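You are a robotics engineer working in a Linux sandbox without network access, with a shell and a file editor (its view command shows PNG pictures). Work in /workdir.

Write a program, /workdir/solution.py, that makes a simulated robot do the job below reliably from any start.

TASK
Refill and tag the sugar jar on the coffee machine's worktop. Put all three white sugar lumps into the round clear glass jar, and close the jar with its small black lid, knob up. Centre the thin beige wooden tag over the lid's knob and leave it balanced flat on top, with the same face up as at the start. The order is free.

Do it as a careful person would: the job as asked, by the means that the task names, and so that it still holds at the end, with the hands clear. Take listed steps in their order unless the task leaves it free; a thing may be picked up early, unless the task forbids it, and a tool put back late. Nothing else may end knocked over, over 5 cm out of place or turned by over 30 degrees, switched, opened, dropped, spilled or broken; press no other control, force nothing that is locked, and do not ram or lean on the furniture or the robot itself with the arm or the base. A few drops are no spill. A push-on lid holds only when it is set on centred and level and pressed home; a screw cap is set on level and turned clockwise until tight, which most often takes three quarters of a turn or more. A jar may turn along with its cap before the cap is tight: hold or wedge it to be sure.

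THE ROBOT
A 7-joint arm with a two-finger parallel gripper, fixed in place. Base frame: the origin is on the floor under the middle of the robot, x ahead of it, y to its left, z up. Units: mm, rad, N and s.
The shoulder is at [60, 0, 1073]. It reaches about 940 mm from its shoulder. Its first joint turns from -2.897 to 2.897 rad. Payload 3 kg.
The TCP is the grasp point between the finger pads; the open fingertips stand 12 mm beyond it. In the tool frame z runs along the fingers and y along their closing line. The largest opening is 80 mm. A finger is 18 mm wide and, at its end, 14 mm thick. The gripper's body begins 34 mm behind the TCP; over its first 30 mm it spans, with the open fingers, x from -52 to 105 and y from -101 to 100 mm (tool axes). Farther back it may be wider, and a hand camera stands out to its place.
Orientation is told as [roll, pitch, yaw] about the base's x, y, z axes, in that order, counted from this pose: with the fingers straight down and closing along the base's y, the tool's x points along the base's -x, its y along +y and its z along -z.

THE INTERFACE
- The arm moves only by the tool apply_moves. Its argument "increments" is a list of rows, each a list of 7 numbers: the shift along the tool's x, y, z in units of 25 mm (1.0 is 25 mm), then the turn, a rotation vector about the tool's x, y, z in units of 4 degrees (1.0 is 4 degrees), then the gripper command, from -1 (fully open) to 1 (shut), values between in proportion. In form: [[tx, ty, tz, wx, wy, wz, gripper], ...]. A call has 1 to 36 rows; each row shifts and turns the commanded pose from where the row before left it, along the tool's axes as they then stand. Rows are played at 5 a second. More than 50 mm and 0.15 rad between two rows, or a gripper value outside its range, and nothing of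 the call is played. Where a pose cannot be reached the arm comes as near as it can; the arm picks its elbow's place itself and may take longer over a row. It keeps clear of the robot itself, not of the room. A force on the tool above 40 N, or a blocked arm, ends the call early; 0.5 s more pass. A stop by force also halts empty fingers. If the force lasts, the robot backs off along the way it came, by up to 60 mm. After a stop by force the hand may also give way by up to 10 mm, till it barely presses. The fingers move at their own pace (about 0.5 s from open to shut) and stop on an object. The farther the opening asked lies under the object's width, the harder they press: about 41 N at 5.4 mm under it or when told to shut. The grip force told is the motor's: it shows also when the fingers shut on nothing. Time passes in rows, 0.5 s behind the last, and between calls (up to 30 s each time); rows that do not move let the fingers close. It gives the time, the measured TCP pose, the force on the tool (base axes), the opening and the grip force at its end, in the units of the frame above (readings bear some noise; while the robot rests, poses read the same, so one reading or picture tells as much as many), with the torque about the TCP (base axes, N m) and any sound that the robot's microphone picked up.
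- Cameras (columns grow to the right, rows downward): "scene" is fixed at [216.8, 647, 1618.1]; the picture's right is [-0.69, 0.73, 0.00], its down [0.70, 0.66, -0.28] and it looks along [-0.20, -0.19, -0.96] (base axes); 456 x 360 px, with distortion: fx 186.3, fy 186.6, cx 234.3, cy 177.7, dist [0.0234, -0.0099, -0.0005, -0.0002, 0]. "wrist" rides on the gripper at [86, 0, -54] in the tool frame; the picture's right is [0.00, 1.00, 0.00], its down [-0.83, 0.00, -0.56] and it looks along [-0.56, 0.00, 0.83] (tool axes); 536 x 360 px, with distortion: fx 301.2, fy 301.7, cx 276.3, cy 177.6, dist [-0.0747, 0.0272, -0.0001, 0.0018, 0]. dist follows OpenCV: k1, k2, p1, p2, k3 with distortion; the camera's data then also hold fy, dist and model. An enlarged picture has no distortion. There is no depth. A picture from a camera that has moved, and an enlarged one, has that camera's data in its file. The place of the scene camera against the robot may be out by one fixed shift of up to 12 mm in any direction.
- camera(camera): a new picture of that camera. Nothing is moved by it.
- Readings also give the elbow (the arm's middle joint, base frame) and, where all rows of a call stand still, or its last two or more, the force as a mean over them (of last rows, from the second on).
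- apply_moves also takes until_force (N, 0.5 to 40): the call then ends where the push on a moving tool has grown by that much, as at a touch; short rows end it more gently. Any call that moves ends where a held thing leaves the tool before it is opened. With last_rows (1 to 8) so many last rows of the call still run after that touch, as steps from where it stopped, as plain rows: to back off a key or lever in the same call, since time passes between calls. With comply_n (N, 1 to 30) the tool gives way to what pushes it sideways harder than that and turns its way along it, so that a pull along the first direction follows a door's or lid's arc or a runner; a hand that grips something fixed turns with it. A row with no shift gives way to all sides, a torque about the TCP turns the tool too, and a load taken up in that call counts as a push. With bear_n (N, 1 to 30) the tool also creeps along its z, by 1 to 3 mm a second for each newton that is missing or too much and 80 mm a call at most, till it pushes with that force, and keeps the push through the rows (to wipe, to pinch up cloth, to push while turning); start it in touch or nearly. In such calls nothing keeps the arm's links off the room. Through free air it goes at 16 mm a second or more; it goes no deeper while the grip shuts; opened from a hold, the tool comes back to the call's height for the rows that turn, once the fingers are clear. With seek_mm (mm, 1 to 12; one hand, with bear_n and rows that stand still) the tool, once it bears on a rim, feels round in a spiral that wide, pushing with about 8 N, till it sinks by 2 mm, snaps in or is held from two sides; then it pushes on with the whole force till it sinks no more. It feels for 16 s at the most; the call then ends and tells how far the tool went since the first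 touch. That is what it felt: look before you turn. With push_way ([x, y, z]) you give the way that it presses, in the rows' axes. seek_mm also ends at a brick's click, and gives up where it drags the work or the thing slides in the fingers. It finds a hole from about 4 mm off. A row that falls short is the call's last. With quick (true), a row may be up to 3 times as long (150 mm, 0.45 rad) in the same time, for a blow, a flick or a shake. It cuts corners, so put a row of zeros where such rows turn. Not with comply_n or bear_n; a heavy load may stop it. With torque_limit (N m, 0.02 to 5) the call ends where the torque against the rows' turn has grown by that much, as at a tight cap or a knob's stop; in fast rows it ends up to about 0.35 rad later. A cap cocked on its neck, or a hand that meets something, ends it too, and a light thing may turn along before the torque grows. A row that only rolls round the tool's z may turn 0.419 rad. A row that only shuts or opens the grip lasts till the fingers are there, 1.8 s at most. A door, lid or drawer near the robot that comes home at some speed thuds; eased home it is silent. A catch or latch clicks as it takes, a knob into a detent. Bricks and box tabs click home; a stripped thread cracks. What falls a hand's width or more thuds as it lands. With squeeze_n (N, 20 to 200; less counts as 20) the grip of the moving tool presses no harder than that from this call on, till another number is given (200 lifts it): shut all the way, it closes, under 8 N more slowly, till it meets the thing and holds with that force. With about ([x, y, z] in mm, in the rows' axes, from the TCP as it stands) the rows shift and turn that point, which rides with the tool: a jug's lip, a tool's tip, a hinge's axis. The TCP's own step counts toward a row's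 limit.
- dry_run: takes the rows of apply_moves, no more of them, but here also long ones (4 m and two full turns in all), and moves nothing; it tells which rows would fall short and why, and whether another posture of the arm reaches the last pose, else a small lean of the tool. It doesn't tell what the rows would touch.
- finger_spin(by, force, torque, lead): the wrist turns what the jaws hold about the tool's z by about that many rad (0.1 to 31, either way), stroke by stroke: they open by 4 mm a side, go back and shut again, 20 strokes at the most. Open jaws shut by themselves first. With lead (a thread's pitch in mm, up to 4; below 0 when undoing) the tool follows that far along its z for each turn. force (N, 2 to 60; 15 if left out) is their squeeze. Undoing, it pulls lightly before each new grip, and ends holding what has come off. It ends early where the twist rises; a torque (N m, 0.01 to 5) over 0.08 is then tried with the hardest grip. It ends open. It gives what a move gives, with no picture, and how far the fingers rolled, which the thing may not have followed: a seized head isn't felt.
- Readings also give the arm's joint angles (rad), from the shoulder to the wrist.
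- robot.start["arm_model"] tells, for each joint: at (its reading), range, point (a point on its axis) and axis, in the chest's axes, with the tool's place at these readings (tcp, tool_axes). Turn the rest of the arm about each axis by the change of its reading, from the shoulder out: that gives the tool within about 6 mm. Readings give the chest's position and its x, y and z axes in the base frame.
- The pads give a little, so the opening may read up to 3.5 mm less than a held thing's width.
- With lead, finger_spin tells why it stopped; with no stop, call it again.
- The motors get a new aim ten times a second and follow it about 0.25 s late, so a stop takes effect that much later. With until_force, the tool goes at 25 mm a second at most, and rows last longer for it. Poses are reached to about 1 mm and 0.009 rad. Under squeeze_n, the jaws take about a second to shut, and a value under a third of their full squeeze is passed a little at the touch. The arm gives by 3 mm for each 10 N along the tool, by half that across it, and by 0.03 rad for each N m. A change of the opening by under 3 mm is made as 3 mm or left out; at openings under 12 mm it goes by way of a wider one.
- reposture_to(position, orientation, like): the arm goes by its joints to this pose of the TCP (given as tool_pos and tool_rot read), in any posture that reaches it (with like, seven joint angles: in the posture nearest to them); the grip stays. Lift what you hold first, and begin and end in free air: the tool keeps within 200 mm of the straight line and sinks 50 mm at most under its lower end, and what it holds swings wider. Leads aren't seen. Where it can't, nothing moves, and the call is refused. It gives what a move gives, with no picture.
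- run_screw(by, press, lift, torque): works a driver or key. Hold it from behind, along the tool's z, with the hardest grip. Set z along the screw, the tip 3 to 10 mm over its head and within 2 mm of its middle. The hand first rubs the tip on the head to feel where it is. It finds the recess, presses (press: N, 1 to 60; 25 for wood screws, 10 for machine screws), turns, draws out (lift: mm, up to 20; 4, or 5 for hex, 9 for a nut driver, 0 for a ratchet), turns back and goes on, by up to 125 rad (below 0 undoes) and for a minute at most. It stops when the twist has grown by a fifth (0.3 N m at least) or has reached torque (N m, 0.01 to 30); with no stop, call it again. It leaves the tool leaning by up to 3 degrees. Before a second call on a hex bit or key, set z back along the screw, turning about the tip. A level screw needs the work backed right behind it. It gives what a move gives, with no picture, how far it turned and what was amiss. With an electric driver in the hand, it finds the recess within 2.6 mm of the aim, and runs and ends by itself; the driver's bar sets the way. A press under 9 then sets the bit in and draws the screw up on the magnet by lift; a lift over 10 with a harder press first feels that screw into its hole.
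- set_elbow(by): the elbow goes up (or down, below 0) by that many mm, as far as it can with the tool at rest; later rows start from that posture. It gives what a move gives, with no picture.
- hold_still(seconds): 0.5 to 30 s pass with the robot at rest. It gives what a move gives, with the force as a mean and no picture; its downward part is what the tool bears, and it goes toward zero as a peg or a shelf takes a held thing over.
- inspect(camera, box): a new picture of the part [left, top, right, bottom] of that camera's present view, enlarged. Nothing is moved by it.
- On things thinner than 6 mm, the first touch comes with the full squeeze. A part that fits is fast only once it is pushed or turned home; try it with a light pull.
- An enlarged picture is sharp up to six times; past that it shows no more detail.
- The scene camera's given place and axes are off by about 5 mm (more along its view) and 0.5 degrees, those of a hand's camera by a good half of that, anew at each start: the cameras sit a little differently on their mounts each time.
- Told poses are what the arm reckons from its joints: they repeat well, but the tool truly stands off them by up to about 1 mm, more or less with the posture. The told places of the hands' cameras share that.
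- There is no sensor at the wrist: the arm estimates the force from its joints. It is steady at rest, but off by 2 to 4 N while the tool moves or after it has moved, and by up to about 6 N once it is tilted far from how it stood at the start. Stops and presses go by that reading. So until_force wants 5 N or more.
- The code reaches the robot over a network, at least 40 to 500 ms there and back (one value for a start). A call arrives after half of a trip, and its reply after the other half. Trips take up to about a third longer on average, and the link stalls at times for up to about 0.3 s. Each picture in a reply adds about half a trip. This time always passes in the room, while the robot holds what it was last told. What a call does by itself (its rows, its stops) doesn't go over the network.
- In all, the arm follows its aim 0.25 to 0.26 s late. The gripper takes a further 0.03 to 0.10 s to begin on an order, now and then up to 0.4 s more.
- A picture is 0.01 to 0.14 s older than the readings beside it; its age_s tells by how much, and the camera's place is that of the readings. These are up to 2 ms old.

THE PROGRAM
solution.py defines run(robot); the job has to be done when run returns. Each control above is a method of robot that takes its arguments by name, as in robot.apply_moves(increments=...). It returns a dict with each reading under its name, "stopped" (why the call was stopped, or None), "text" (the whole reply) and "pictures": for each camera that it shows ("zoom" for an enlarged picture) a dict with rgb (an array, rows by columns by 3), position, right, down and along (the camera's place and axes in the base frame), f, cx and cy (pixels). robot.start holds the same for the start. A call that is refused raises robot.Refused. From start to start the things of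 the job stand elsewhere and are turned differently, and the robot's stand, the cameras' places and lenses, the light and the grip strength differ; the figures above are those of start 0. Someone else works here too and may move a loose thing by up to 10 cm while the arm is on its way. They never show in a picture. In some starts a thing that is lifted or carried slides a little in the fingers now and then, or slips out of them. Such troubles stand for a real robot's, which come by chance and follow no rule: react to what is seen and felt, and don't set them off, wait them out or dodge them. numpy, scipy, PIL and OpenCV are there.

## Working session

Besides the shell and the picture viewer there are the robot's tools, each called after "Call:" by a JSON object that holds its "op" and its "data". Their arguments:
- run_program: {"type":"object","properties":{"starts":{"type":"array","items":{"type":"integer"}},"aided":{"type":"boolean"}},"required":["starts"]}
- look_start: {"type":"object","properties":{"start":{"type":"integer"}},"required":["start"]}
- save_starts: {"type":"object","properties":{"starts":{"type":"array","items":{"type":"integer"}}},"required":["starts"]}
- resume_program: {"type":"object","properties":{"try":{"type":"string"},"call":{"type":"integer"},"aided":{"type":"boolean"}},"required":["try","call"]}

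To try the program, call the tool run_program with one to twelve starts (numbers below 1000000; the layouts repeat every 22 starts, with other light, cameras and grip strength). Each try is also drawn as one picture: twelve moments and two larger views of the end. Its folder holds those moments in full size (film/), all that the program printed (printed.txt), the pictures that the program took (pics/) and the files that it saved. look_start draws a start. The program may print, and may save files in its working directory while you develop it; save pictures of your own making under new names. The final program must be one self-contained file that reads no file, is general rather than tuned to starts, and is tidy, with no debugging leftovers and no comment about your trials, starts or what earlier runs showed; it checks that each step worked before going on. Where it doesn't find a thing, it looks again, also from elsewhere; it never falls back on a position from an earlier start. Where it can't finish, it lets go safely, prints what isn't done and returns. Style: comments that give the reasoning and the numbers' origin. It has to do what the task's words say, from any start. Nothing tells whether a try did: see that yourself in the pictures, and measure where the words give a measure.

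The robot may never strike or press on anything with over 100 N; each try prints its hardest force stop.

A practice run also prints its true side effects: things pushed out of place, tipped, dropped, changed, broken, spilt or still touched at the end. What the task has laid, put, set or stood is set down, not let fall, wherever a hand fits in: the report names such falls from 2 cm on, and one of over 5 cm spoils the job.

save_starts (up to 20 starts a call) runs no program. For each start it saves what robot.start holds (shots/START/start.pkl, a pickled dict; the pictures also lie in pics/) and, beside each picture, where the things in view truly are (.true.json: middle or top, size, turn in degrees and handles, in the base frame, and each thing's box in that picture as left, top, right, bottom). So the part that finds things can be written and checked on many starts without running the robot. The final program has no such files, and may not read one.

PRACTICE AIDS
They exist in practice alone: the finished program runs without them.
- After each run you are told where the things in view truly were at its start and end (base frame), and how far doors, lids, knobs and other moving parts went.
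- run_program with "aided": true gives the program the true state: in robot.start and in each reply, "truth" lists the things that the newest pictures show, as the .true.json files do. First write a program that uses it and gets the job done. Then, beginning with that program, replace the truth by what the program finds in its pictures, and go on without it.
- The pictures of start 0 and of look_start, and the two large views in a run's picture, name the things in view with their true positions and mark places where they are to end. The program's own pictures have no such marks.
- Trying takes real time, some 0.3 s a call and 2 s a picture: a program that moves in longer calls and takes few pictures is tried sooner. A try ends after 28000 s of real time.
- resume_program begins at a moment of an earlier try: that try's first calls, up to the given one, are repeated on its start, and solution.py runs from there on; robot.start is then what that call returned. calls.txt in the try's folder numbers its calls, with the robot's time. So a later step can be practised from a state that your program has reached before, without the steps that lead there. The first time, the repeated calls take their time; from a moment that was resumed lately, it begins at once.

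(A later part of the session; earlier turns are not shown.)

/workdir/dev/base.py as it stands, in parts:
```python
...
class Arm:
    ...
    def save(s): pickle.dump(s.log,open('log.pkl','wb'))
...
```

```bash
cd /workdir; ls runs/004_start0 runs/004_start0/pics runs/004_start0/film; cat runs/004_start0/printed.txt | cut -c1-600; cat runs/004_start0/calls.txt | cut -c1-150 | head -40
cat > dev/sheet.py <<'E'
import pickle,sys,cv2,numpy as np
def sheet(ims,out,cols=3,W=600,H=400,labels=None):
    o=[]
    for i,im in enumerate(ims):
        s=min(W/im.shape[1],H/im.shape[0]); r=cv2.resize(im,None,fx=s,fy=s,interpolation=cv2.INTER_AREA if s<1 else cv2.INTER_CUBIC)
        c=np.zeros((H,W,3),np.uint8); c[:r.shape[0],:r.shape[1]]=r[:H,:W]
        if labels: cv2.putText(c,str(labels[i]),(4,16),0,.55,(0,255,0),1)
        o.append(c)
    while len(o)%cols:o.append(np.zeros((H,W,3),np.uint8))
    cv2.imwrite(out,np.vstack([np.hstack(o[i:i+cols]) for i in range(0,len(o),cols)]))
if __name__=='__main__':
    L=pickle.load(open(sys.argv[1],'rb')); idx=[int(x) for x in sys.argv[3:]] or range(len(L))
    sheet([L[i]['pic']['rgb'][...,::-1] for i in idx],sys.argv[2],labels=[f"{i} {L[i]['tag']}" for i in idx])
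E
python3 dev/sheet.py runs/004_start0/log.pkl pics/a.png 0 3 4 5 6 7 8 9 10; python3 dev/sheet.py runs/004_start0/log.pkl pics/b.png 11 12 13 14 15 16 17 1 2
```

```text
runs/004_start0:
calls.txt
film
film.png
log.pkl
pics
printed.txt
solution.py

runs/004_start0/film:
00_0s.png
01_6s.png
02_11s.png
03_11s.png
04_16s.png
05_23s.png
06_28s.png
07_34s.png
08_35s.png
09_35s.png
10_41s.png
11_41s.png

runs/004_start0/pics:
000_scene.json
000_scene.png
000_wrist.json
000_wrist.png
002_wrist.json
002_wrist.png
003_zoom.json
003_zoom.png
004_zoom.json
004_zoom.png
007_wrist.json
007_wrist.png
009_wrist.json
009_wrist.png
012_wrist.json
012_wrist.png
014_wrist.json
014_wrist.png
017_wrist.json
017_wrist.png
018_zoom.json
018_zoom.png
020_wrist.json
020_wrist.png
021_zoom.json
021_zoom.png
025_wrist.json
025_wrist.png
027_wrist.json
027_wrist.png
030_wrist.json
030_wrist.png
032_wrist.json
032_wrist.png
035_wrist.json
035_wrist.png
036_scene.json
036_scene.png
039_wrist.json
039_wrist.png
go [ 268.6  325.1 1280. ] err [-0.1 -0.4 -0.3] [-0.0014  0.0014 -0.0004] F [0.7, 0.4, 1.1] q [1.232, -0.52, -0.164, 2.039, -0.082, 1.618, 0.3] []
time_s: 2.3
tool_pos: [268.5, 324.7, 1279.7]
tool_rot: [0.0, 0.002, 0.785]
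ft_force: [0.7, 0.4, 1.1]
ft_torque: [-0.03, 0.12, 0.05]
gripper_width: 80.0
gripper_force: 0.0
joint angles: [1.232, -0.52, -0.164, 2.039, -0.082, 1.618, 0.3]
elbow: [44.0, -86.0, 1388.1]
joints allow a turn about the tool's z of: [1.92, -4.712]
chest position: [-0.0, -0.1, 1072.8]
chest axes: [[1.0, 0.0, 0.0], [0.0, 1.0, 0.0], [0.0, 0.0, 1.0]]
dict_keys(['stopped', 'text', 'time_s', 'tool_pos', 'tool_rot', 'ft_force', 'ft_torque', 'gripper_width', 'gripper_force', 'joint angles', 'elbow', "joints allow a turn about the tool's z of", 'chest position', 'chest axes', 'truth', 'pictures'])
{'position': array([ 207. ,  264.6, 1334.2]), 'right': array([-0.7068,  0.7074, -0.0034]), 'down': array([0.584 , 0.5863, 0.5614]), 'along': array([ 0.3991,  0.3947, -0.8276]), 'f': 301.2, 'cx': 276.3, 'cy': 177.6, 'fy': 301.7, 'dist': array([-0.0747,  0.0272, -0.0001,  0.0018,  0.    ]), 'model': 'radial', 'age_s': 0.032}
{'position': array([ 206.9,  264.8, 1334.3]), 'right': array([-0.7062,  0.708 , -0.0039]), 'down': array([0.5843, 0.5859, 0.5615]), 'along': array([ 0.3998,  0.3942, -0.8275]), 'f': 584.0, 'cx': 285.6, 'cy': 233.9, 'age_s': 0.032, 'rgb': (357, 536, 3)}
{'position': array([ 206.8,  264.8, 1334.2]), 'right': array([-0.7061,  0.7081, -0.0038]), 'down': array([0.5845, 0.5858, 0.5614]), 'along': array([ 0.3998,  0.3941, -0.8275]), 'f': 1067.3, 'cx': 362.5, 'cy': 277.3, 'age_s': 0.031, 'rgb': (357, 536, 3)}
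go [ 268.6  325.1 1280. ] err [0.2 0.1 1. ] [ 0.0076 -0.0023 -0.0022] F [-2.5, -0.7, -1.4] q [1.148, -0.92, -0.065, 2.555, -0.332, 0.845, 0.445] []
go [ 410.   183.7 1250. ] err [ 0.2  0.2 -0.3] [-0.0053  0.0034  0.0036] F [-0.1, -1.1, -1.8] q [1.339, -0.995, -0.672, 2.375, -0.349, 1.182, -0.429] []
go [ 516.1  219.1 1150. ] err [ 0.8 -1.7  1.1] [-0.0022 -0.0006 -0.0034] F [-0.4, 2.2, 1.3] q [1.625, -0.379, -1.038, 2.046, -0.337, 1.309, -0.672] []
go [ 565.6  268.6 1050. ] err [ 0.2  1.3 -0.1] [0.0021 0.0007 0.0016] F [1.3, 0.6, 0.4] q [1.646, 0.257, -1.225, 2.0, 0.278, 1.068, -0.492] []
go [ 608.  311. 1000.] err [-0.4 -0.7  0.2] [0.0021 0.0007 0.0016] F [-0.9, 1.8, -1.2] q [1.386, 0.518, -1.0, 1.82, 0.496, 1.075, -0.586] []
go [ 501.9  204.9 1030. ] err [0.2 0.7 0.4] [-0.0029 -0.0058 -0.0028] F [-2.5, -0.9, 0.6] q [1.339, -0.461, -1.007, 2.642, -0.518, 0.33, -0.035] []
go [ 431.2  204.9 1150. ] err [-0.3 -0.5  0.2] [0.0014 0.0014 0.0006] F [0.2, 0.0, -2.4] q [1.328, -0.572, -0.681, 2.29, -0.356, 1.33, 0.033] []
go [ 282.7  353.4 1150. ] err [ 0.2  0.6 -0.5] [-0.0014  0.0014  0.0006] F [0.6, -0.5, -1.0] q [1.381, -0.688, -0.304, 2.594, -0.415, 0.864, 0.536] []
go [ 127.2  509.  1200. ] err [-0.1 -0.1 -0.1] [0.0019 0.0004 0.0002] F [-1.5, -0.2, -0.4] q [1.4, -0.206, 0.127, 2.0, -0.278, 1.283, 1.412] []
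go [ 231.6  626.6 1120. ] err [ 0.6 -0.1 -0.5] [-0.0028  0.0028  0.0006] F [0.8, -0.1, 0.0] q [1.269, 0.293, 0.038, 1.553, -0.01, 1.299, 0.524] []
go [ 274.  669. 1060.] err [0.2 0.9 1.4] [ 0.0007 -0.0035  0.0006] F [-0.5, 0.4, 1.0] q [1.239, 0.503, 0.031, 1.388, -0.019, 1.25, 0.487] []
grip 16 15.6 0.1 None
grip 80 79.6 0.0 None
go [ 167.9  562.9 1060. ] err [1.  0.1 0.1] [-0.0021  0.0021  0.0056] F [-1.8, -2.6, 0.8] q [1.375, -0.068, 0.03, 2.327, -0.749, 0.494, 1.215] []
{'stopped': None, 'text': 'would fall short: row 2 (row 2: the arm is stretched; short by 145.0 mm and 0.0 rad; no clear posture reaches the last pose from here)', 'would fall short': 'row 2 (row 2: the arm is stretched; short by 145.0 mm and 0.0 rad; no clear posture reaches the last pose from here)', 'truth': [{'name': 'sugar lump', 'centre': [228.0, 568.0, 921.0], 'size': [16.0, 16.0, 12.0], 'yaw': 118.0, 'tilt': 0, 'foot_top_z': [915.0, 927.0]}, {'name': 'sugar lump jar', 'centre': [274.0, 669.0, 962.0], 'size': [100.0, 100.0, 95.0], 'yaw': -162.0, 'tilt': 0, 'foot_top_z': [915.0, 1010.0]}
1 2.3 s apply_moves
2 2.6 s camera
3 3.1 s inspect
4 3.6 s inspect
5 5.8 s apply_moves
6 6.2 s camera
7 8.4 s apply_moves
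8 8.8 s camera
9 11.4 s apply_moves
10 11.7 s camera
11 14.0 s apply_moves
12 14.3 s camera
13 16.5 s apply_moves
14 16.9 s camera
15 17.4 s inspect
16 19.8 s apply_moves
17 20.2 s camera
18 20.7 s inspect
19 22.5 s apply_moves
20 24.7 s apply_moves
21 25.0 s camera
22 27.4 s apply_moves
23 27.7 s camera
24 30.1 s apply_moves
25 30.4 s camera
26 32.0 s apply_moves
27 32.3 s camera
28 34.3 s apply_moves
29 34.7 s camera
30 35.2 s camera
31 37.2 s apply_moves
32 39.8 s apply_moves
33 40.1 s camera
34 40.6 s dry_run
```

View /workdir/pics/a.png

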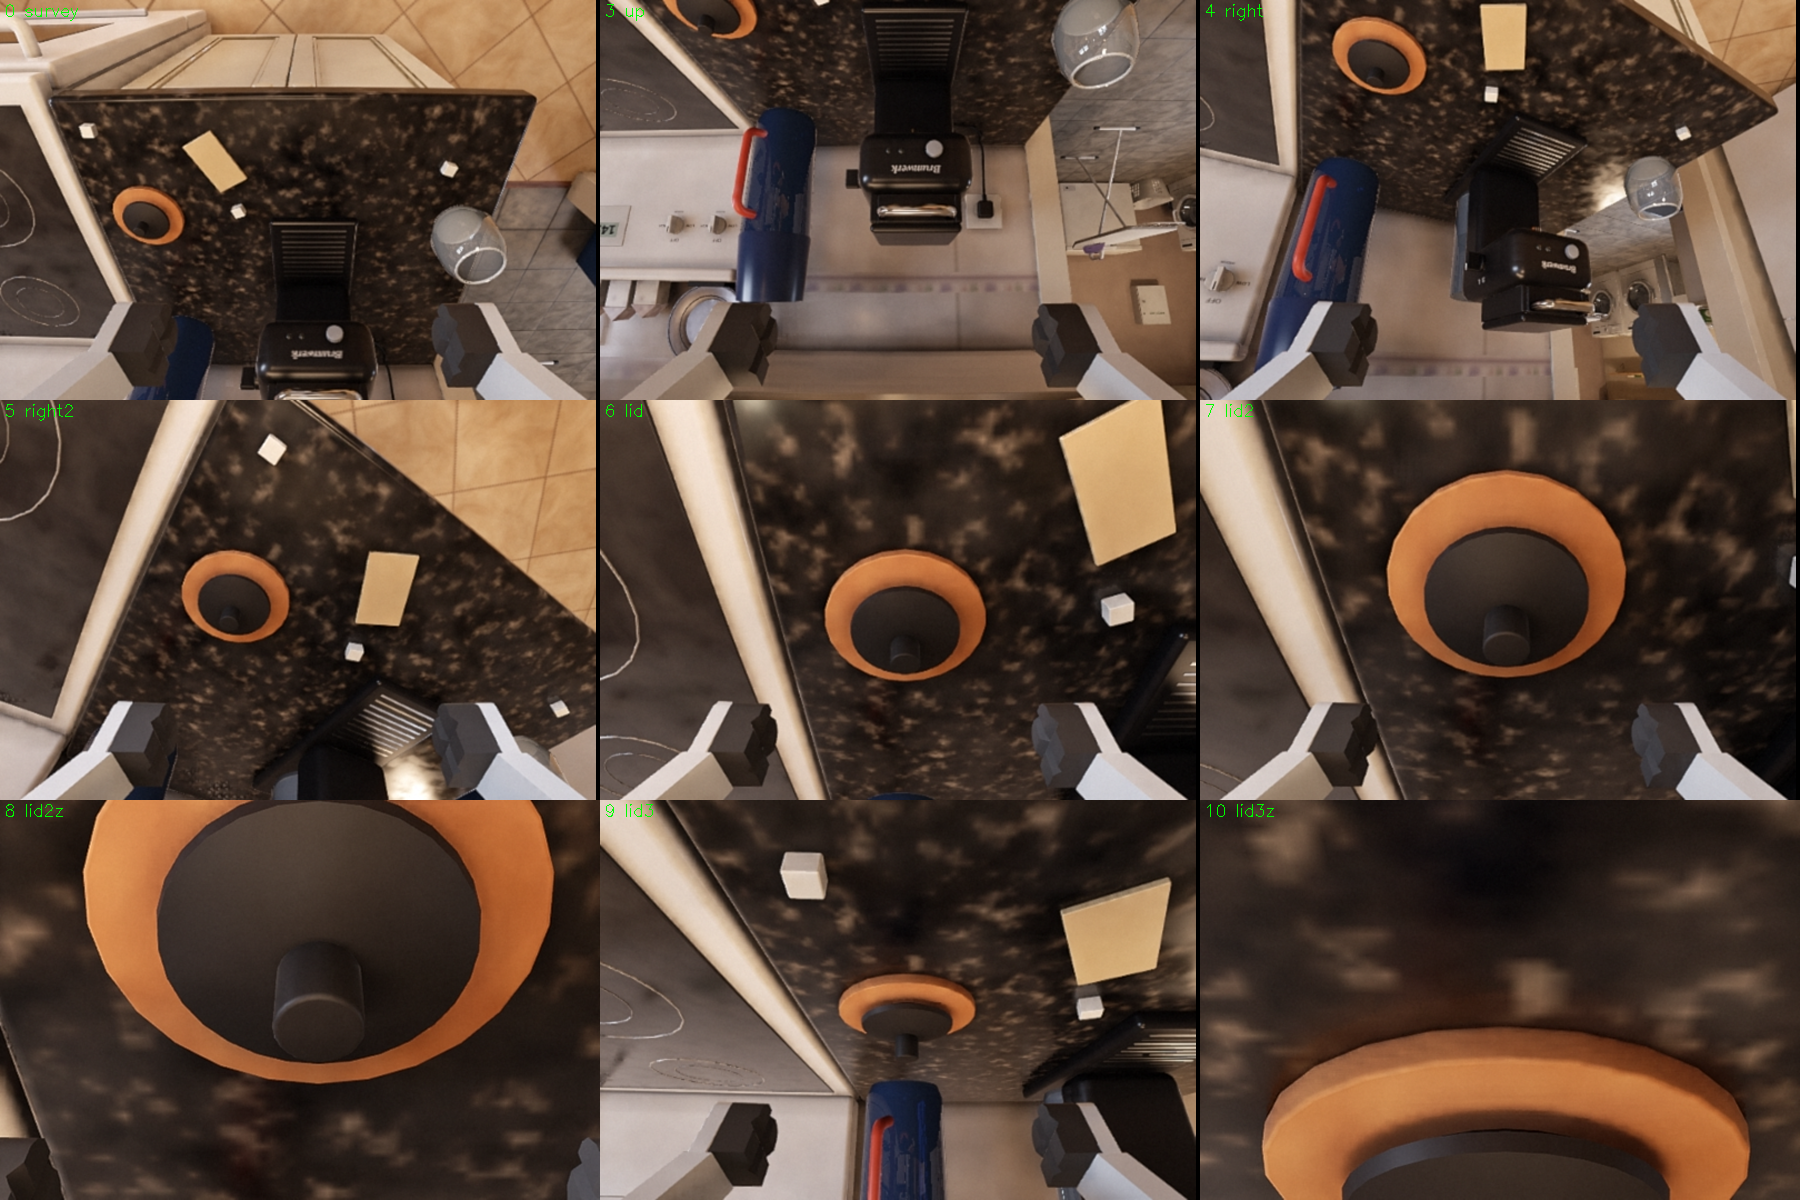

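View /workdir/pics/b.png

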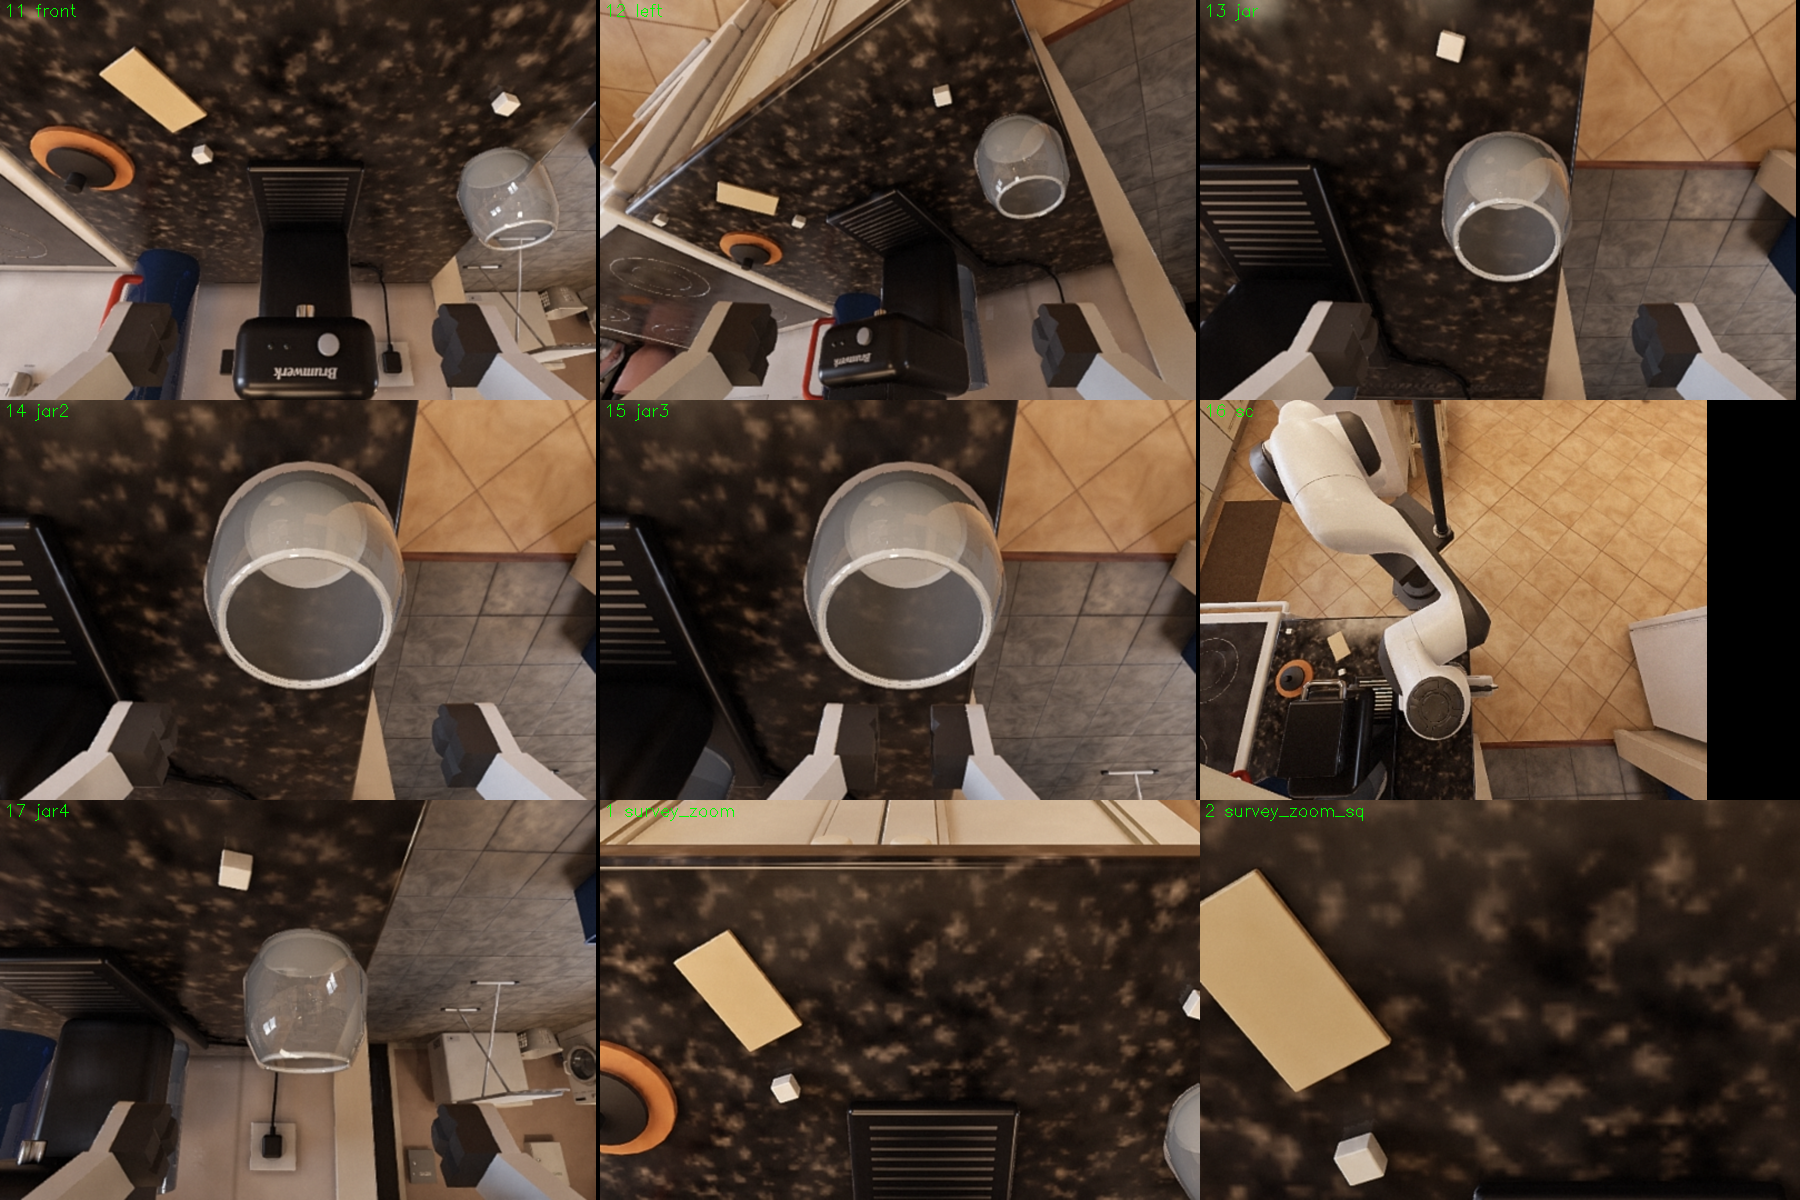

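```bash
cd /workdir; cat > dev/cam.py <<'E'
import numpy as np, cv2, pickle
from scipy.spatial.transform import Rotation as Rot
from scipy.optimize import least_squares
class Cam:
    def __init__(s,pic,corr=None):
        s.pic=pic; s.rgb=pic['rgb']
        R=np.column_stack([pic['right'],pic['down'],pic['along']]); u,_,vt=np.linalg.svd(R); s.R=u@vt; s.p=np.array(pic['position'],float)
        if corr is not None:
            s.p=s.p+s.R@corr[:3]; s.R=s.R@Rot.from_rotvec(corr[3:6]).as_matrix()
        s.K=np.array([[pic['f'],0,pic['cx']],[0,pic.get('fy',pic['f']),pic['cy']],[0,0,1.]])
        s.d=np.array(pic.get('dist',np.zeros(5)),float)
    def proj(s,P):
        P=np.asarray(P,float); c=(P-s.p)@s.R; z=np.maximum(c[...,2],1e-3); x=c[...,0]/z; y=c[...,1]/z
        r2=np.minimum(x*x+y*y,3.); k1,k2,p1,p2,k3=s.d; g=1+k1*r2+k2*r2*r2+k3*r2**3
        xd=x*g+2*p1*x*y+p2*(r2+2*x*x); yd=y*g+p1*(r2+2*y*y)+2*p2*x*y
        return np.stack([xd*s.K[0,0]+s.K[0,2],yd*s.K[1,1]+s.K[1,2]],-1)
    def ray(s,px):
        px=np.asarray(px,float); n=cv2.undistortPointsIter(px.reshape(-1,1,2),s.K,s.d,None,None,(3,30,1e-9)).reshape(-1,2)
        return (np.column_stack([n,np.ones(len(n))])@s.R.T).reshape(px.shape[:-1]+(3,))
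    def on(s,px,z):
        d=s.ray(px); return s.p+d*((z-s.p[2])/d[...,2])[...,None]
    def warp(s,P):
        uv=s.proj(P).astype(np.float32); h,w=s.rgb.shape[:2]
        ok=(uv[...,0]>1)&(uv[...,0]<w-2)&(uv[...,1]>1)&(uv[...,1]<h-2)
        return cv2.remap(s.rgb,uv[...,0],uv[...,1],cv2.INTER_CUBIC),ok
def tri(cams,pxs):
    A=np.zeros((3,3));b=np.zeros(3)
    for c,px in zip(cams,pxs):
        d=c.ray(np.array(px,float)); d/=np.linalg.norm(d); M=np.eye(3)-np.outer(d,d); A+=M;b+=M@c.p
    X=np.linalg.solve(A,b); return X,[float(np.linalg.norm(c.proj(X)-px)) for c,px in zip(cams,pxs)]
def frame(lidxy,yaw):
    th=np.radians(yaw); M=np.array([[np.cos(th),-np.sin(th),0],[np.sin(th),np.cos(th),0],[0,0,1]]); O=np.array([*lidxy[:2],0.])
    return (lambda P:np.asarray(P,float)@M.T+O),(lambda X:(np.asarray(X,float)-O)@M)
E
cat > dev/cal1.py <<'E'
import sys; sys.path.insert(0,'dev')
from cam import *
def calib(pics,W,verbose=True):
    corr=np.zeros(7); corr[6]=915
    u,v=np.meshgrid(np.arange(-540,70.),np.arange(-185,150.)); 
    for it in range(3):
        P=W(np.stack([u,v,np.full_like(u,corr[6])],-1))
        cams=[Cam(p,corr) for p in pics]; G=[]
        for c in cams:
            im,ok=c.warp(P); g=im.astype(np.float32).mean(2); ok&=c.proj(P)[...,1]<265
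            G.append((cv2.GaussianBlur(g,(0,0),1.2)-cv2.GaussianBlur(g,(0,0),8),ok))
        M=[];h=20;S=10 if it==0 else 4
        for i in range(len(pics)):
            for j in range(i):
                for y in range(h+S,u.shape[0]-h-S,30):
                    for x in range(h+S,u.shape[1]-h-S,30):
                        if not(G[i][1][y-h:y+h+1,x-h:x+h+1].all() and G[j][1][y-h-S:y+h+S+1,x-h-S:x+h+S+1].all()):continue
                        r=cv2.matchTemplate(G[j][0][y-h-S:y+h+S+1,x-h-S:x+h+S+1],G[i][0][y-h:y+h+1,x-h:x+h+1],cv2.TM_CCOEFF_NORMED)
                        _,m,_,(a,b)=cv2.minMaxLoc(r)
                        if m<.85 or min(a,b)==0 or max(a,b)==2*S or G[i][0][y-h:y+h+1,x-h:x+h+1].std()>14:continue
                        dx=a-S+.5*(r[b,a-1]-r[b,a+1])/(r[b,a-1]-2*m+r[b,a+1]); dy=b-S+.5*(r[b-1,a]-r[b+1,a])/(r[b-1,a]-2*m+r[b+1,a])
                        M.append((i,j,*cams[i].proj(P[y,x]),*cams[j].proj(W([u[y,x]+dx,v[y,x]+dy,corr[6]]))))
        M=np.array(M)
        def res(c):
            cs=[Cam(p,c) for p in pics]; A=np.zeros((len(M),3));B=A.copy()
            for k,cc in enumerate(cs):
                m=M[:,0]==k
                if m.any():A[m]=cc.on(M[m,2:4],c[6])
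                m=M[:,1]==k
                if m.any():B[m]=cc.on(M[m,4:6],c[6])
            return (A-B)[:,:2].ravel()
        r0=res(corr); o=least_squares(res,corr,loss='soft_l1',f_scale=.5,x_scale=[1,1,1,.003,.003,.003,1]); corr=o.x
        if verbose:print(len(M),np.median(abs(r0)),np.median(abs(o.fun)),np.round(corr[:3],2),np.round(np.degrees(corr[3:6]),3),corr[6])
    return corr
if __name__=='__main__':
    L=pickle.load(open('runs/004_start0/log.pkl','rb'))
    W,Wi=frame([608,311],-45)
    pics=[l['pic'] for l in L if 'dist' in l['pic'] and l['tag'] not in('sc','jar3')]
    corr=calib(pics,W); np.save('dev/corr004.npy',corr)
    R0=np.diag([-1.,1.,-1.])
    for l in L:
        if l['tag']=='sc':continue
        c=Cam(l['pic']); R=Rot.from_euler('xyz',l['rd']['tool_rot']).as_matrix()@R0
        print(l['tag'],np.round(R.T@(c.p-l['rd']['tool_pos']),2),np.round(R.T@c.R[:,2],4),np.round(R.T@c.R[:,0],4))
E
python3 dev/cal1.py
```

```text
1424 1.2976207646552211 0.25062915578371303 [ 0.06 -1.74  2.84] [-0.102  0.185 -0.028] 915.3604607651488
1328 0.23732998363988145 0.23102024783526076 [ 0.04 -1.8   2.89] [-0.102  0.186 -0.03 ] 915.3010136635997
1329 0.23330360568087372 0.2328461240511217 [ 0.04 -1.79  2.89] [-0.102  0.185 -0.03 ] 915.3084573137505
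survey [ 86.09   0.96 -54.33] [-0.563  -0.0029  0.8264] [-0.      1.      0.0034]
survey_zoom [ 86.02   1.17 -54.43] [-0.5631 -0.0037  0.8264] [-9.0e-04  1.0e+00  3.9e-03]
survey_zoom_sq [ 86.09   1.24 -54.33] [-0.5631 -0.0038  0.8264] [-0.0011  1.      0.0038]
up [ 86.1    0.93 -54.35] [-0.5592 -0.001   0.8291] [0.0018 1.     0.0024]
right [ 86.27   0.15 -54.18] [-0.5622 -0.0019  0.827 ] [-3.0e-04  1.0e+00  2.1e-03]
right2 [ 86.     0.84 -54.23] [-5.638e-01 -2.000e-04  8.259e-01] [0.0011 1.     0.001 ]
lid [ 86.99   0.18 -53.89] [-0.5646 -0.001   0.8254] [9.0e-04 1.0e+00 1.8e-03]
lid2 [ 86.42   0.6  -54.29] [-5.645e-01 -3.000e-04  8.254e-01] [0.0015 1.     0.0014]
lid2z [ 86.42   0.6  -54.29] [-5.644e-01 -5.000e-04  8.255e-01] [0.0013 1.     0.0015]
lid3 [ 86.58   1.03 -54.03] [-5.627e-01 -2.000e-04  8.267e-01] [-1.e-04  1.e+00  1.e-04]
lid3z [ 86.57   0.96 -53.91] [-5.623e-01 -3.000e-04  8.270e-01] [-3.e-04  1.e+00  1.e-04]
front [ 86.11   0.27 -54.43] [-0.5637  0.0024  0.826 ] [ 0.0013  1.     -0.002 ]
left [ 86.61   0.3  -54.53] [-0.5633  0.0026  0.8263] [ 0.0018  1.     -0.0019]
jar [ 86.77   0.76 -54.55] [-0.565  -0.0017  0.8251] [-0.0012  1.      0.0012]
jar2 [ 86.95   0.65 -53.86] [-0.5647 -0.001   0.8253] [-1.1e-03  1.0e+00  5.0e-04]
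jar3 [ 86.49   0.55 -54.23] [-5.632e-01  2.000e-04  8.263e-01] [8.e-04 1.e+00 4.e-04]
jar4 [ 86.46   1.14 -54.18] [-5.634e-01 -2.000e-04  8.262e-01] [3.e-04 1.e+00 4.e-04]
```

```bash
cd /workdir; cat > dev/crop.py <<'E'
import cv2,numpy as np
def crop(rgb,box,s=4,gamma=.7,grid=10,polys=(),cam=None):
    l,t,r,b=box; im=(255*(rgb[t:b,l:r,::-1]/255.)**gamma).astype(np.uint8); im=cv2.resize(im,None,fx=s,fy=s,interpolation=cv2.INTER_CUBIC)
    T=lambda p:(np.asarray(p)-[l,t]+.5)*s-.5
    if grid:
        for x in range(-(-l//grid)*grid,r,grid):
            X=int(T([x,0])[0]); cv2.line(im,(X,0),(X,6),(0,255,255),1)
            if x%(2*grid)==0: cv2.putText(im,str(x),(X-12,18),0,.4,(0,255,255),1)
        for y in range(-(-t//grid)*grid,b,grid):
            Y=int(T([0,y])[1]); cv2.line(im,(0,Y),(6,Y),(0,255,255),1)
            if y%(2*grid)==0: cv2.putText(im,str(y),(8,Y+4),0,.4,(0,255,255),1)
    for P in polys:
        q=T(cam.proj(P)) if cam else T(P)
        cv2.polylines(im,[np.clip(np.round(q*16),-1e6,1e6).astype(np.int32)],False,(0,255,0),1,cv2.LINE_AA,4)
    return im
def circle(c,r,z,n=48):
    a=np.linspace(0,2*np.pi,n+1); return np.column_stack([c[0]+r*np.cos(a),c[1]+r*np.sin(a),np.full(n+1,float(z))])
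def boxl(lo,hi):
    (a,b,c),(d,e,f)=lo,hi
    return [np.array(x,float) for x in ([[a,b,c],[d,b,c],[d,e,c],[a,e,c],[a,b,c],[a,b,f],[d,b,f],[d,e,f],[a,e,f],[a,b,f]],[[d,b,c],[d,b,f]],[[d,e,c],[d,e,f]],[[a,e,c],[a,e,f]])]
def stack(rows,out):
    W=max(sum(i.shape[1] for i in r) for r in rows); o=[]
    for r in rows:
        H=max(i.shape[0] for i in r); c=np.zeros((H,W,3),np.uint8);x=0
        for i in r: c[:i.shape[0],x:x+i.shape[1]]=i; x+=i.shape[1]
        o.append(c)
    cv2.imwrite(out,np.vstack(o))
E
python3 - <<'E'
import sys; sys.path.insert(0,'dev')
from cam import *; from crop import *
L=pickle.load(open('runs/004_start0/log.pkl','rb')); corr=np.load('dev/corr004.npy')
stack([[crop(L[14]['pic']['rgb'],[370,255,536,360],5),crop(L[15]['pic']['rgb'],[270,255,436,360],5)],[crop(L[14]['pic']['rgb'],[10,255,176,360],5),crop(L[15]['pic']['rgb'],[110,255,276,360],5)]],'pics/a.png')
E
```

```text
(no output)
```

View /workdir/pics/a.png

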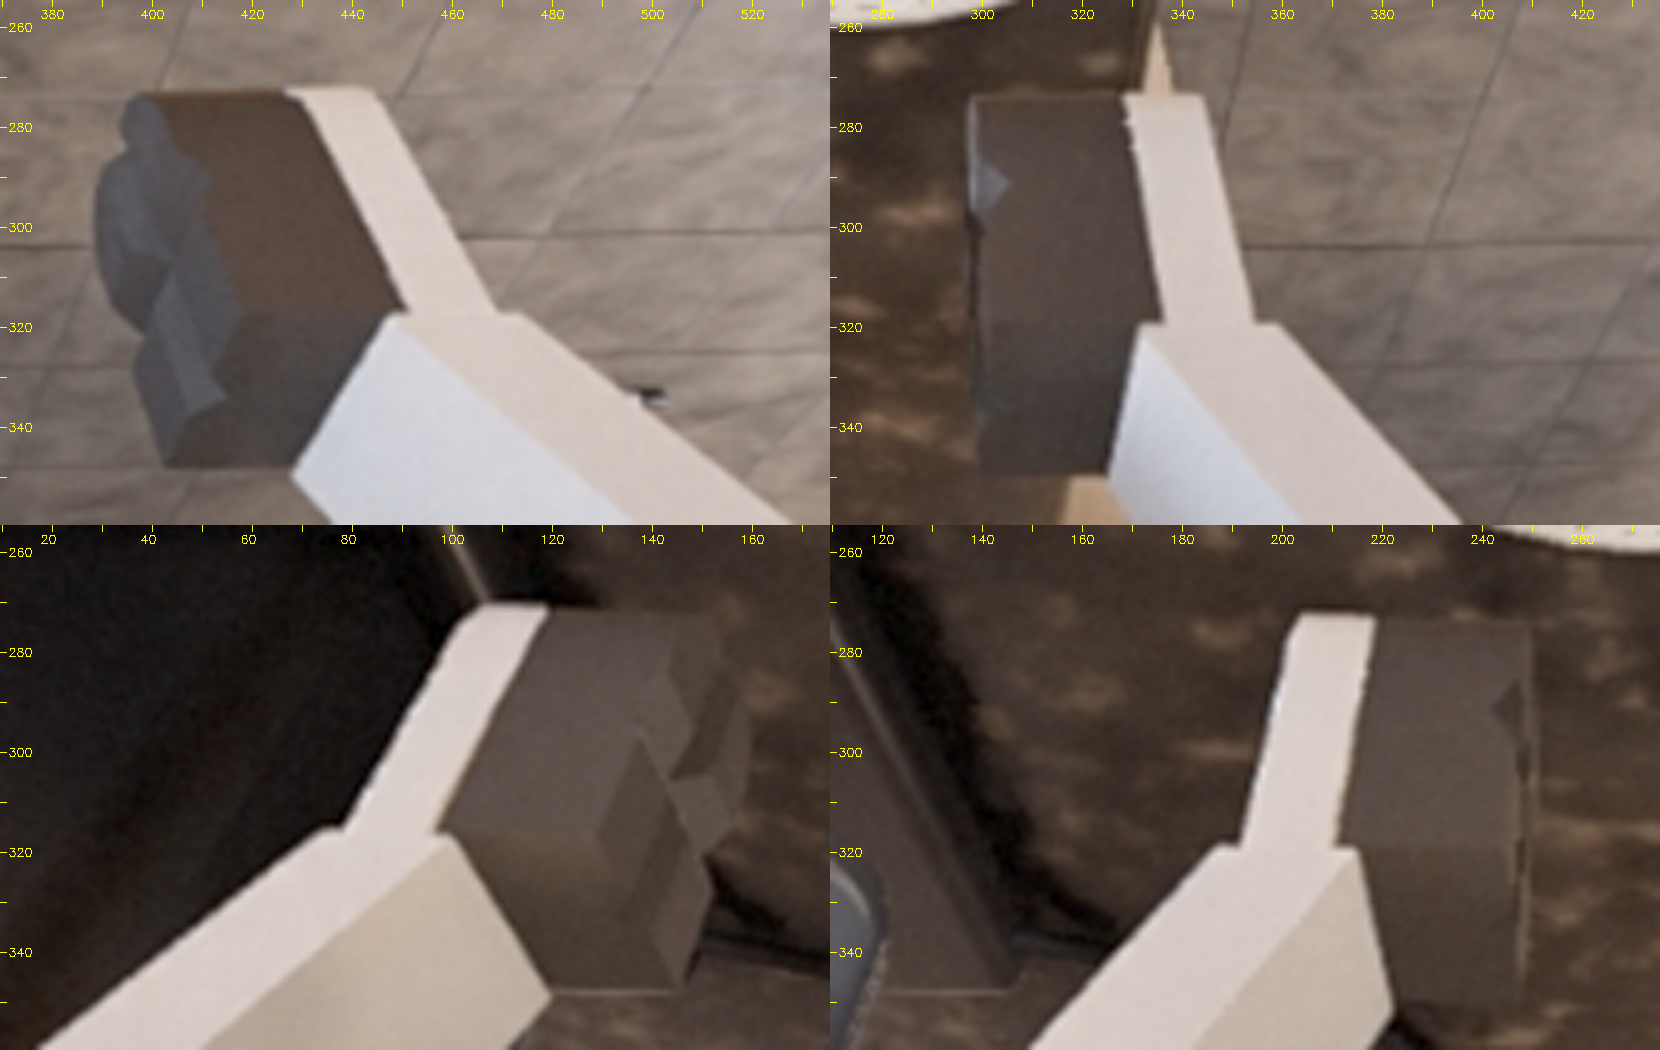

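```bash
cd /workdir; python3 - <<'E'
import sys; sys.path.insert(0,'dev')
from cam import *; from crop import *
L=pickle.load(open('runs/004_start0/log.pkl','rb')); corr=np.load('dev/corr004.npy')
pic=dict(L[14]['pic']); pic.update(position=[86.4,.65,-54.2],right=[0,1,0.001],down=[-.826,0,-.5635],along=[-.5635,-.001,.826])
c=Cam(pic,corr)
pts=dict(A=[(426.5,272),(328.5,273),(119,270.5),(218.5,272.5)],B=[(443,272),(344,273.5),(106,270),(203,272)],C=[(447.5,317),(331.5,319),(100,316.5),(215,319)],D=[(473,317),(359,319),(74,315),(187,318.5)],E=[(428,349.5),(325.5,349.5),(120,349),(222,352)],P=[(397,273),(297.5,273.5),(152,272.5),(249.5,273)])
for k,v in pts.items():
    def res(x):
        return np.concatenate([c.proj([x[0],x[3]+s*(w/2+x[1]),x[2]])-np.array(p) for p,(s,w) in zip(v,[(1,80),(1,15.6),(-1,80),(-1,15.6)])])
    o=least_squares(res,[9,10,0,0]); print(k,np.round(o.x,2),np.round(o.fun,1))
for px in [(528,359.5),(496,359.5)]:
    d=c.ray(np.array(px)); 
    for X in(9,10): print(px,np.round(c.p+d*(X-c.p[0])/d[0]-[0,40,0],1))
J=[274,669]; D=[608,311]
jar=[circle(J,37,1010),circle(J,33,1010),circle(J,50,955),circle(J,38,915),circle(J,35,921)]
lid=[circle(D,55,915),circle(D,55,923),circle(D,37,933),circle(D,37,938),circle(D,9,938),circle(D,9,959)]
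f=lambda i,box,s,P:crop(L[i]['pic']['rgb'],box,s,polys=P,cam=Cam(L[i]['pic'],corr))
stack([[f(14,[170,45,380,270],3,jar),f(17,[200,105,350,255],4,jar),f(11,[395,125,520,235],5,jar)],[f(8,[60,0,510,270],2,lid),f(9,[205,145,345,240],6,lid)]],'pics/a.png')
E
```

```text
A [ 7.58  9.73 10.52 -0.17] [ 0.6 -0.4 -0.6 -0.2  0.6  0.5 -0.6  0.1]
B [ 7.48 14.72 10.57  0.09] [-0.3 -0.6  0.3 -0.7 -0.3  0.8  0.3  0.5]
C [ 9.15  8.04 -6.17  0.03] [-0.   0.   0.   0.2 -0.  -0.2  0.  -0.1]
D [ 8.61 15.8  -5.87 -0.08] [ 0.  -0.6 -0.  -0.1  0.   0.7 -0.   0. ]
E [-9.26  8.2  -6.1   0.07] [ 0.  -0.2 -0.   1.7  0.1 -0.4 -0.  -1.1]
P [ 6.31 -0.06 11.27  0.13] [-0.4 -0.3  0.4  0.1 -0.4 -0.2  0.4  0.5]
(528, 359.5) [  9.   23.1 -17.6]
(528, 359.5) [ 10.   22.3 -18. ]
(496, 359.5) [  9.   15.1 -17.5]
(496, 359.5) [ 10.   14.4 -17.9]
```

View /workdir/pics/a.png

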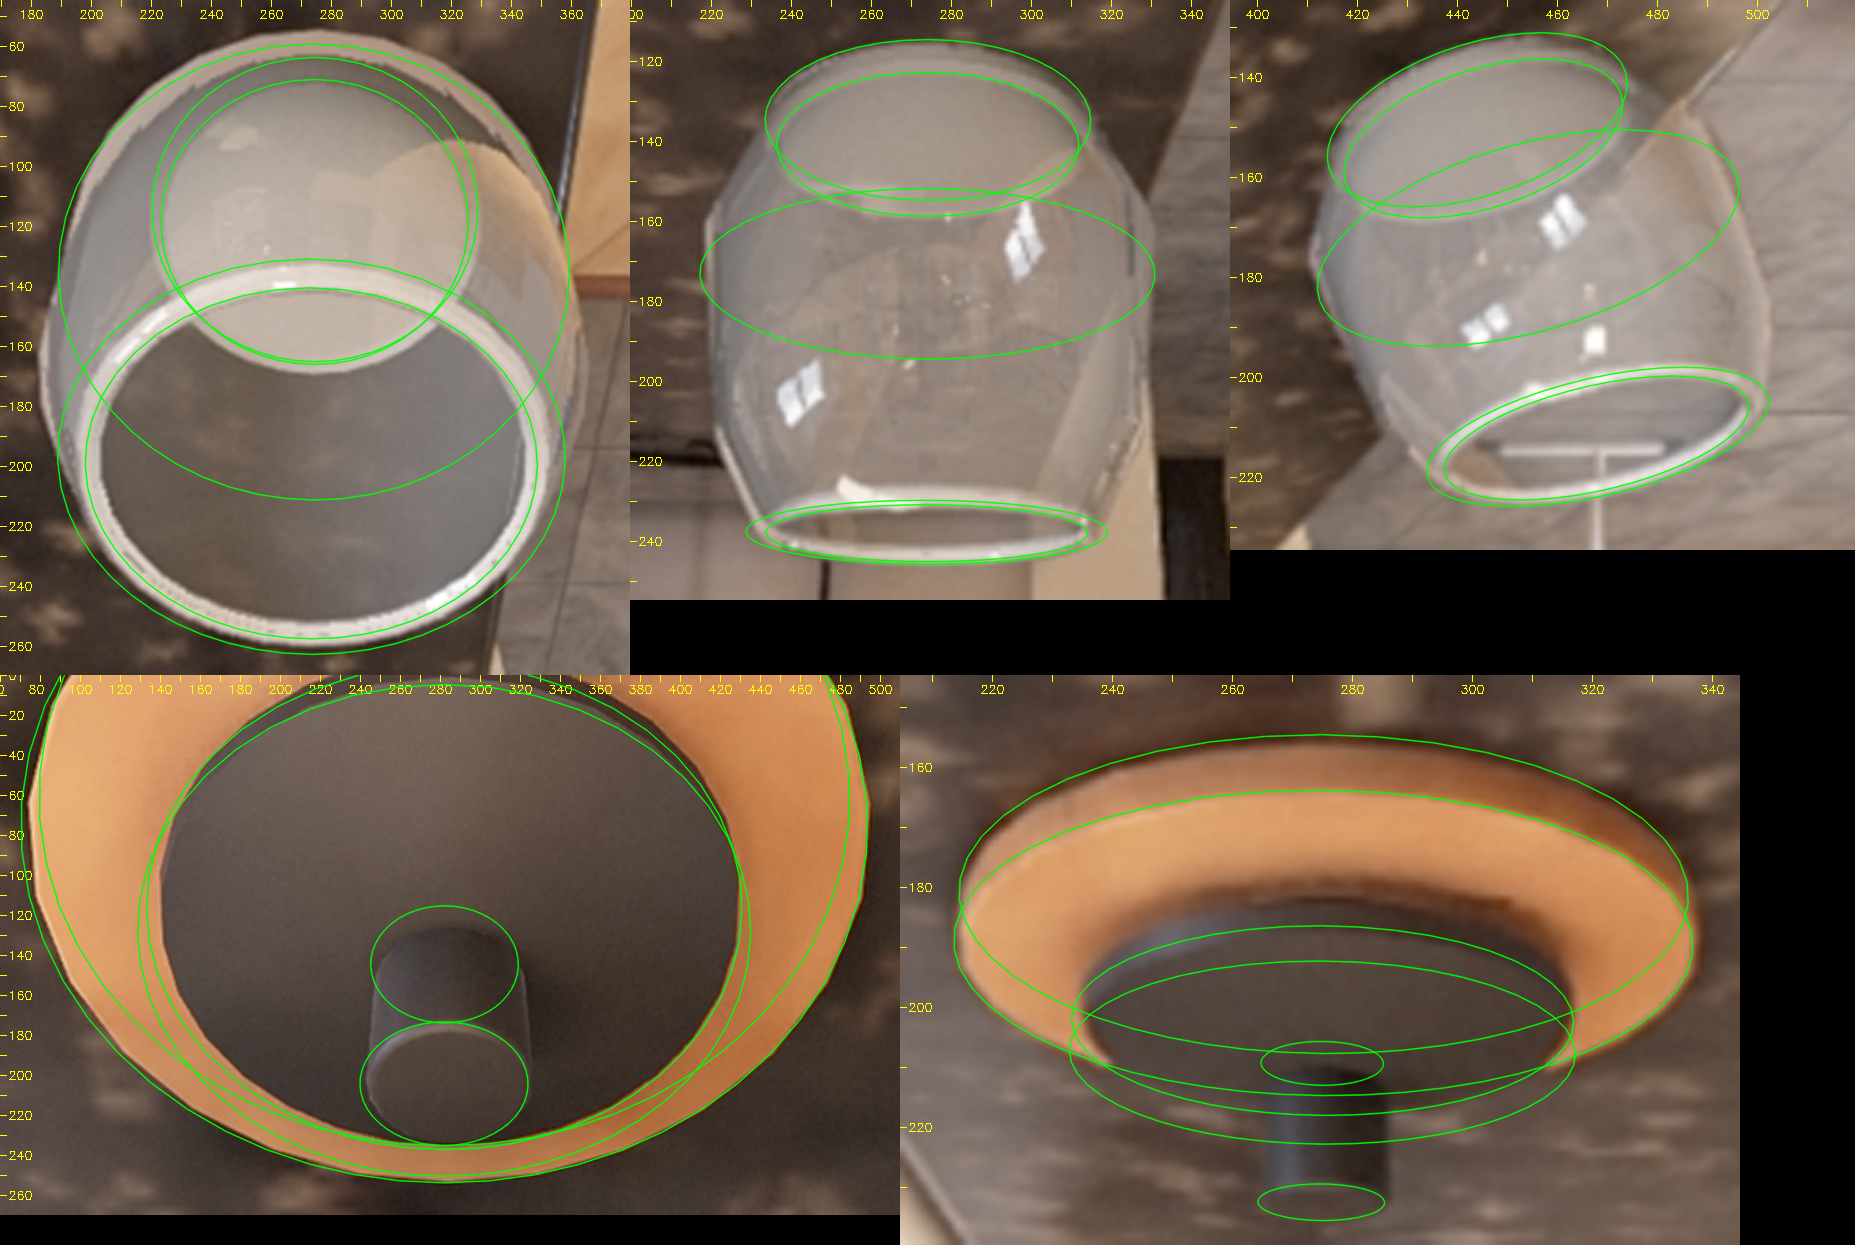

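```bash
cd /workdir; python3 - <<'E'
import sys; sys.path.insert(0,'dev')
from cam import *; from crop import *
L=pickle.load(open('runs/004_start0/log.pkl','rb')); corr=np.load('dev/corr004.npy')
W,Wi=frame([608,311],-45)
def dense(P): return np.concatenate([np.linspace(a,b,8) for a,b in zip(P[:-1],P[1:])])
B=boxl([-320,0,915],[-200,130,937])+boxl([-320,130,915],[-200,250,1075])+boxl([-328,10,1075],[-192,250,1172])+boxl([-310,-10,1172],[-210,145,1205])
B=[W(dense(p)) for p in B]
f=lambda i,box,s,P:crop(L[i]['pic']['rgb'],box,s,polys=P,cam=Cam(L[i]['pic'],corr),gamma=.5)
stack([[f(3,[190,0,370,240],3,B),f(4,[190,80,400,320],3,B),f(12,[180,150,370,360],3,B)],[f(0,[190,180,370,360],3,B),f(17,[0,120,220,360],3,B),f(11,[190,130,370,360],3,B)]],'pics/a.png')
E
```

```text
(no output)
```

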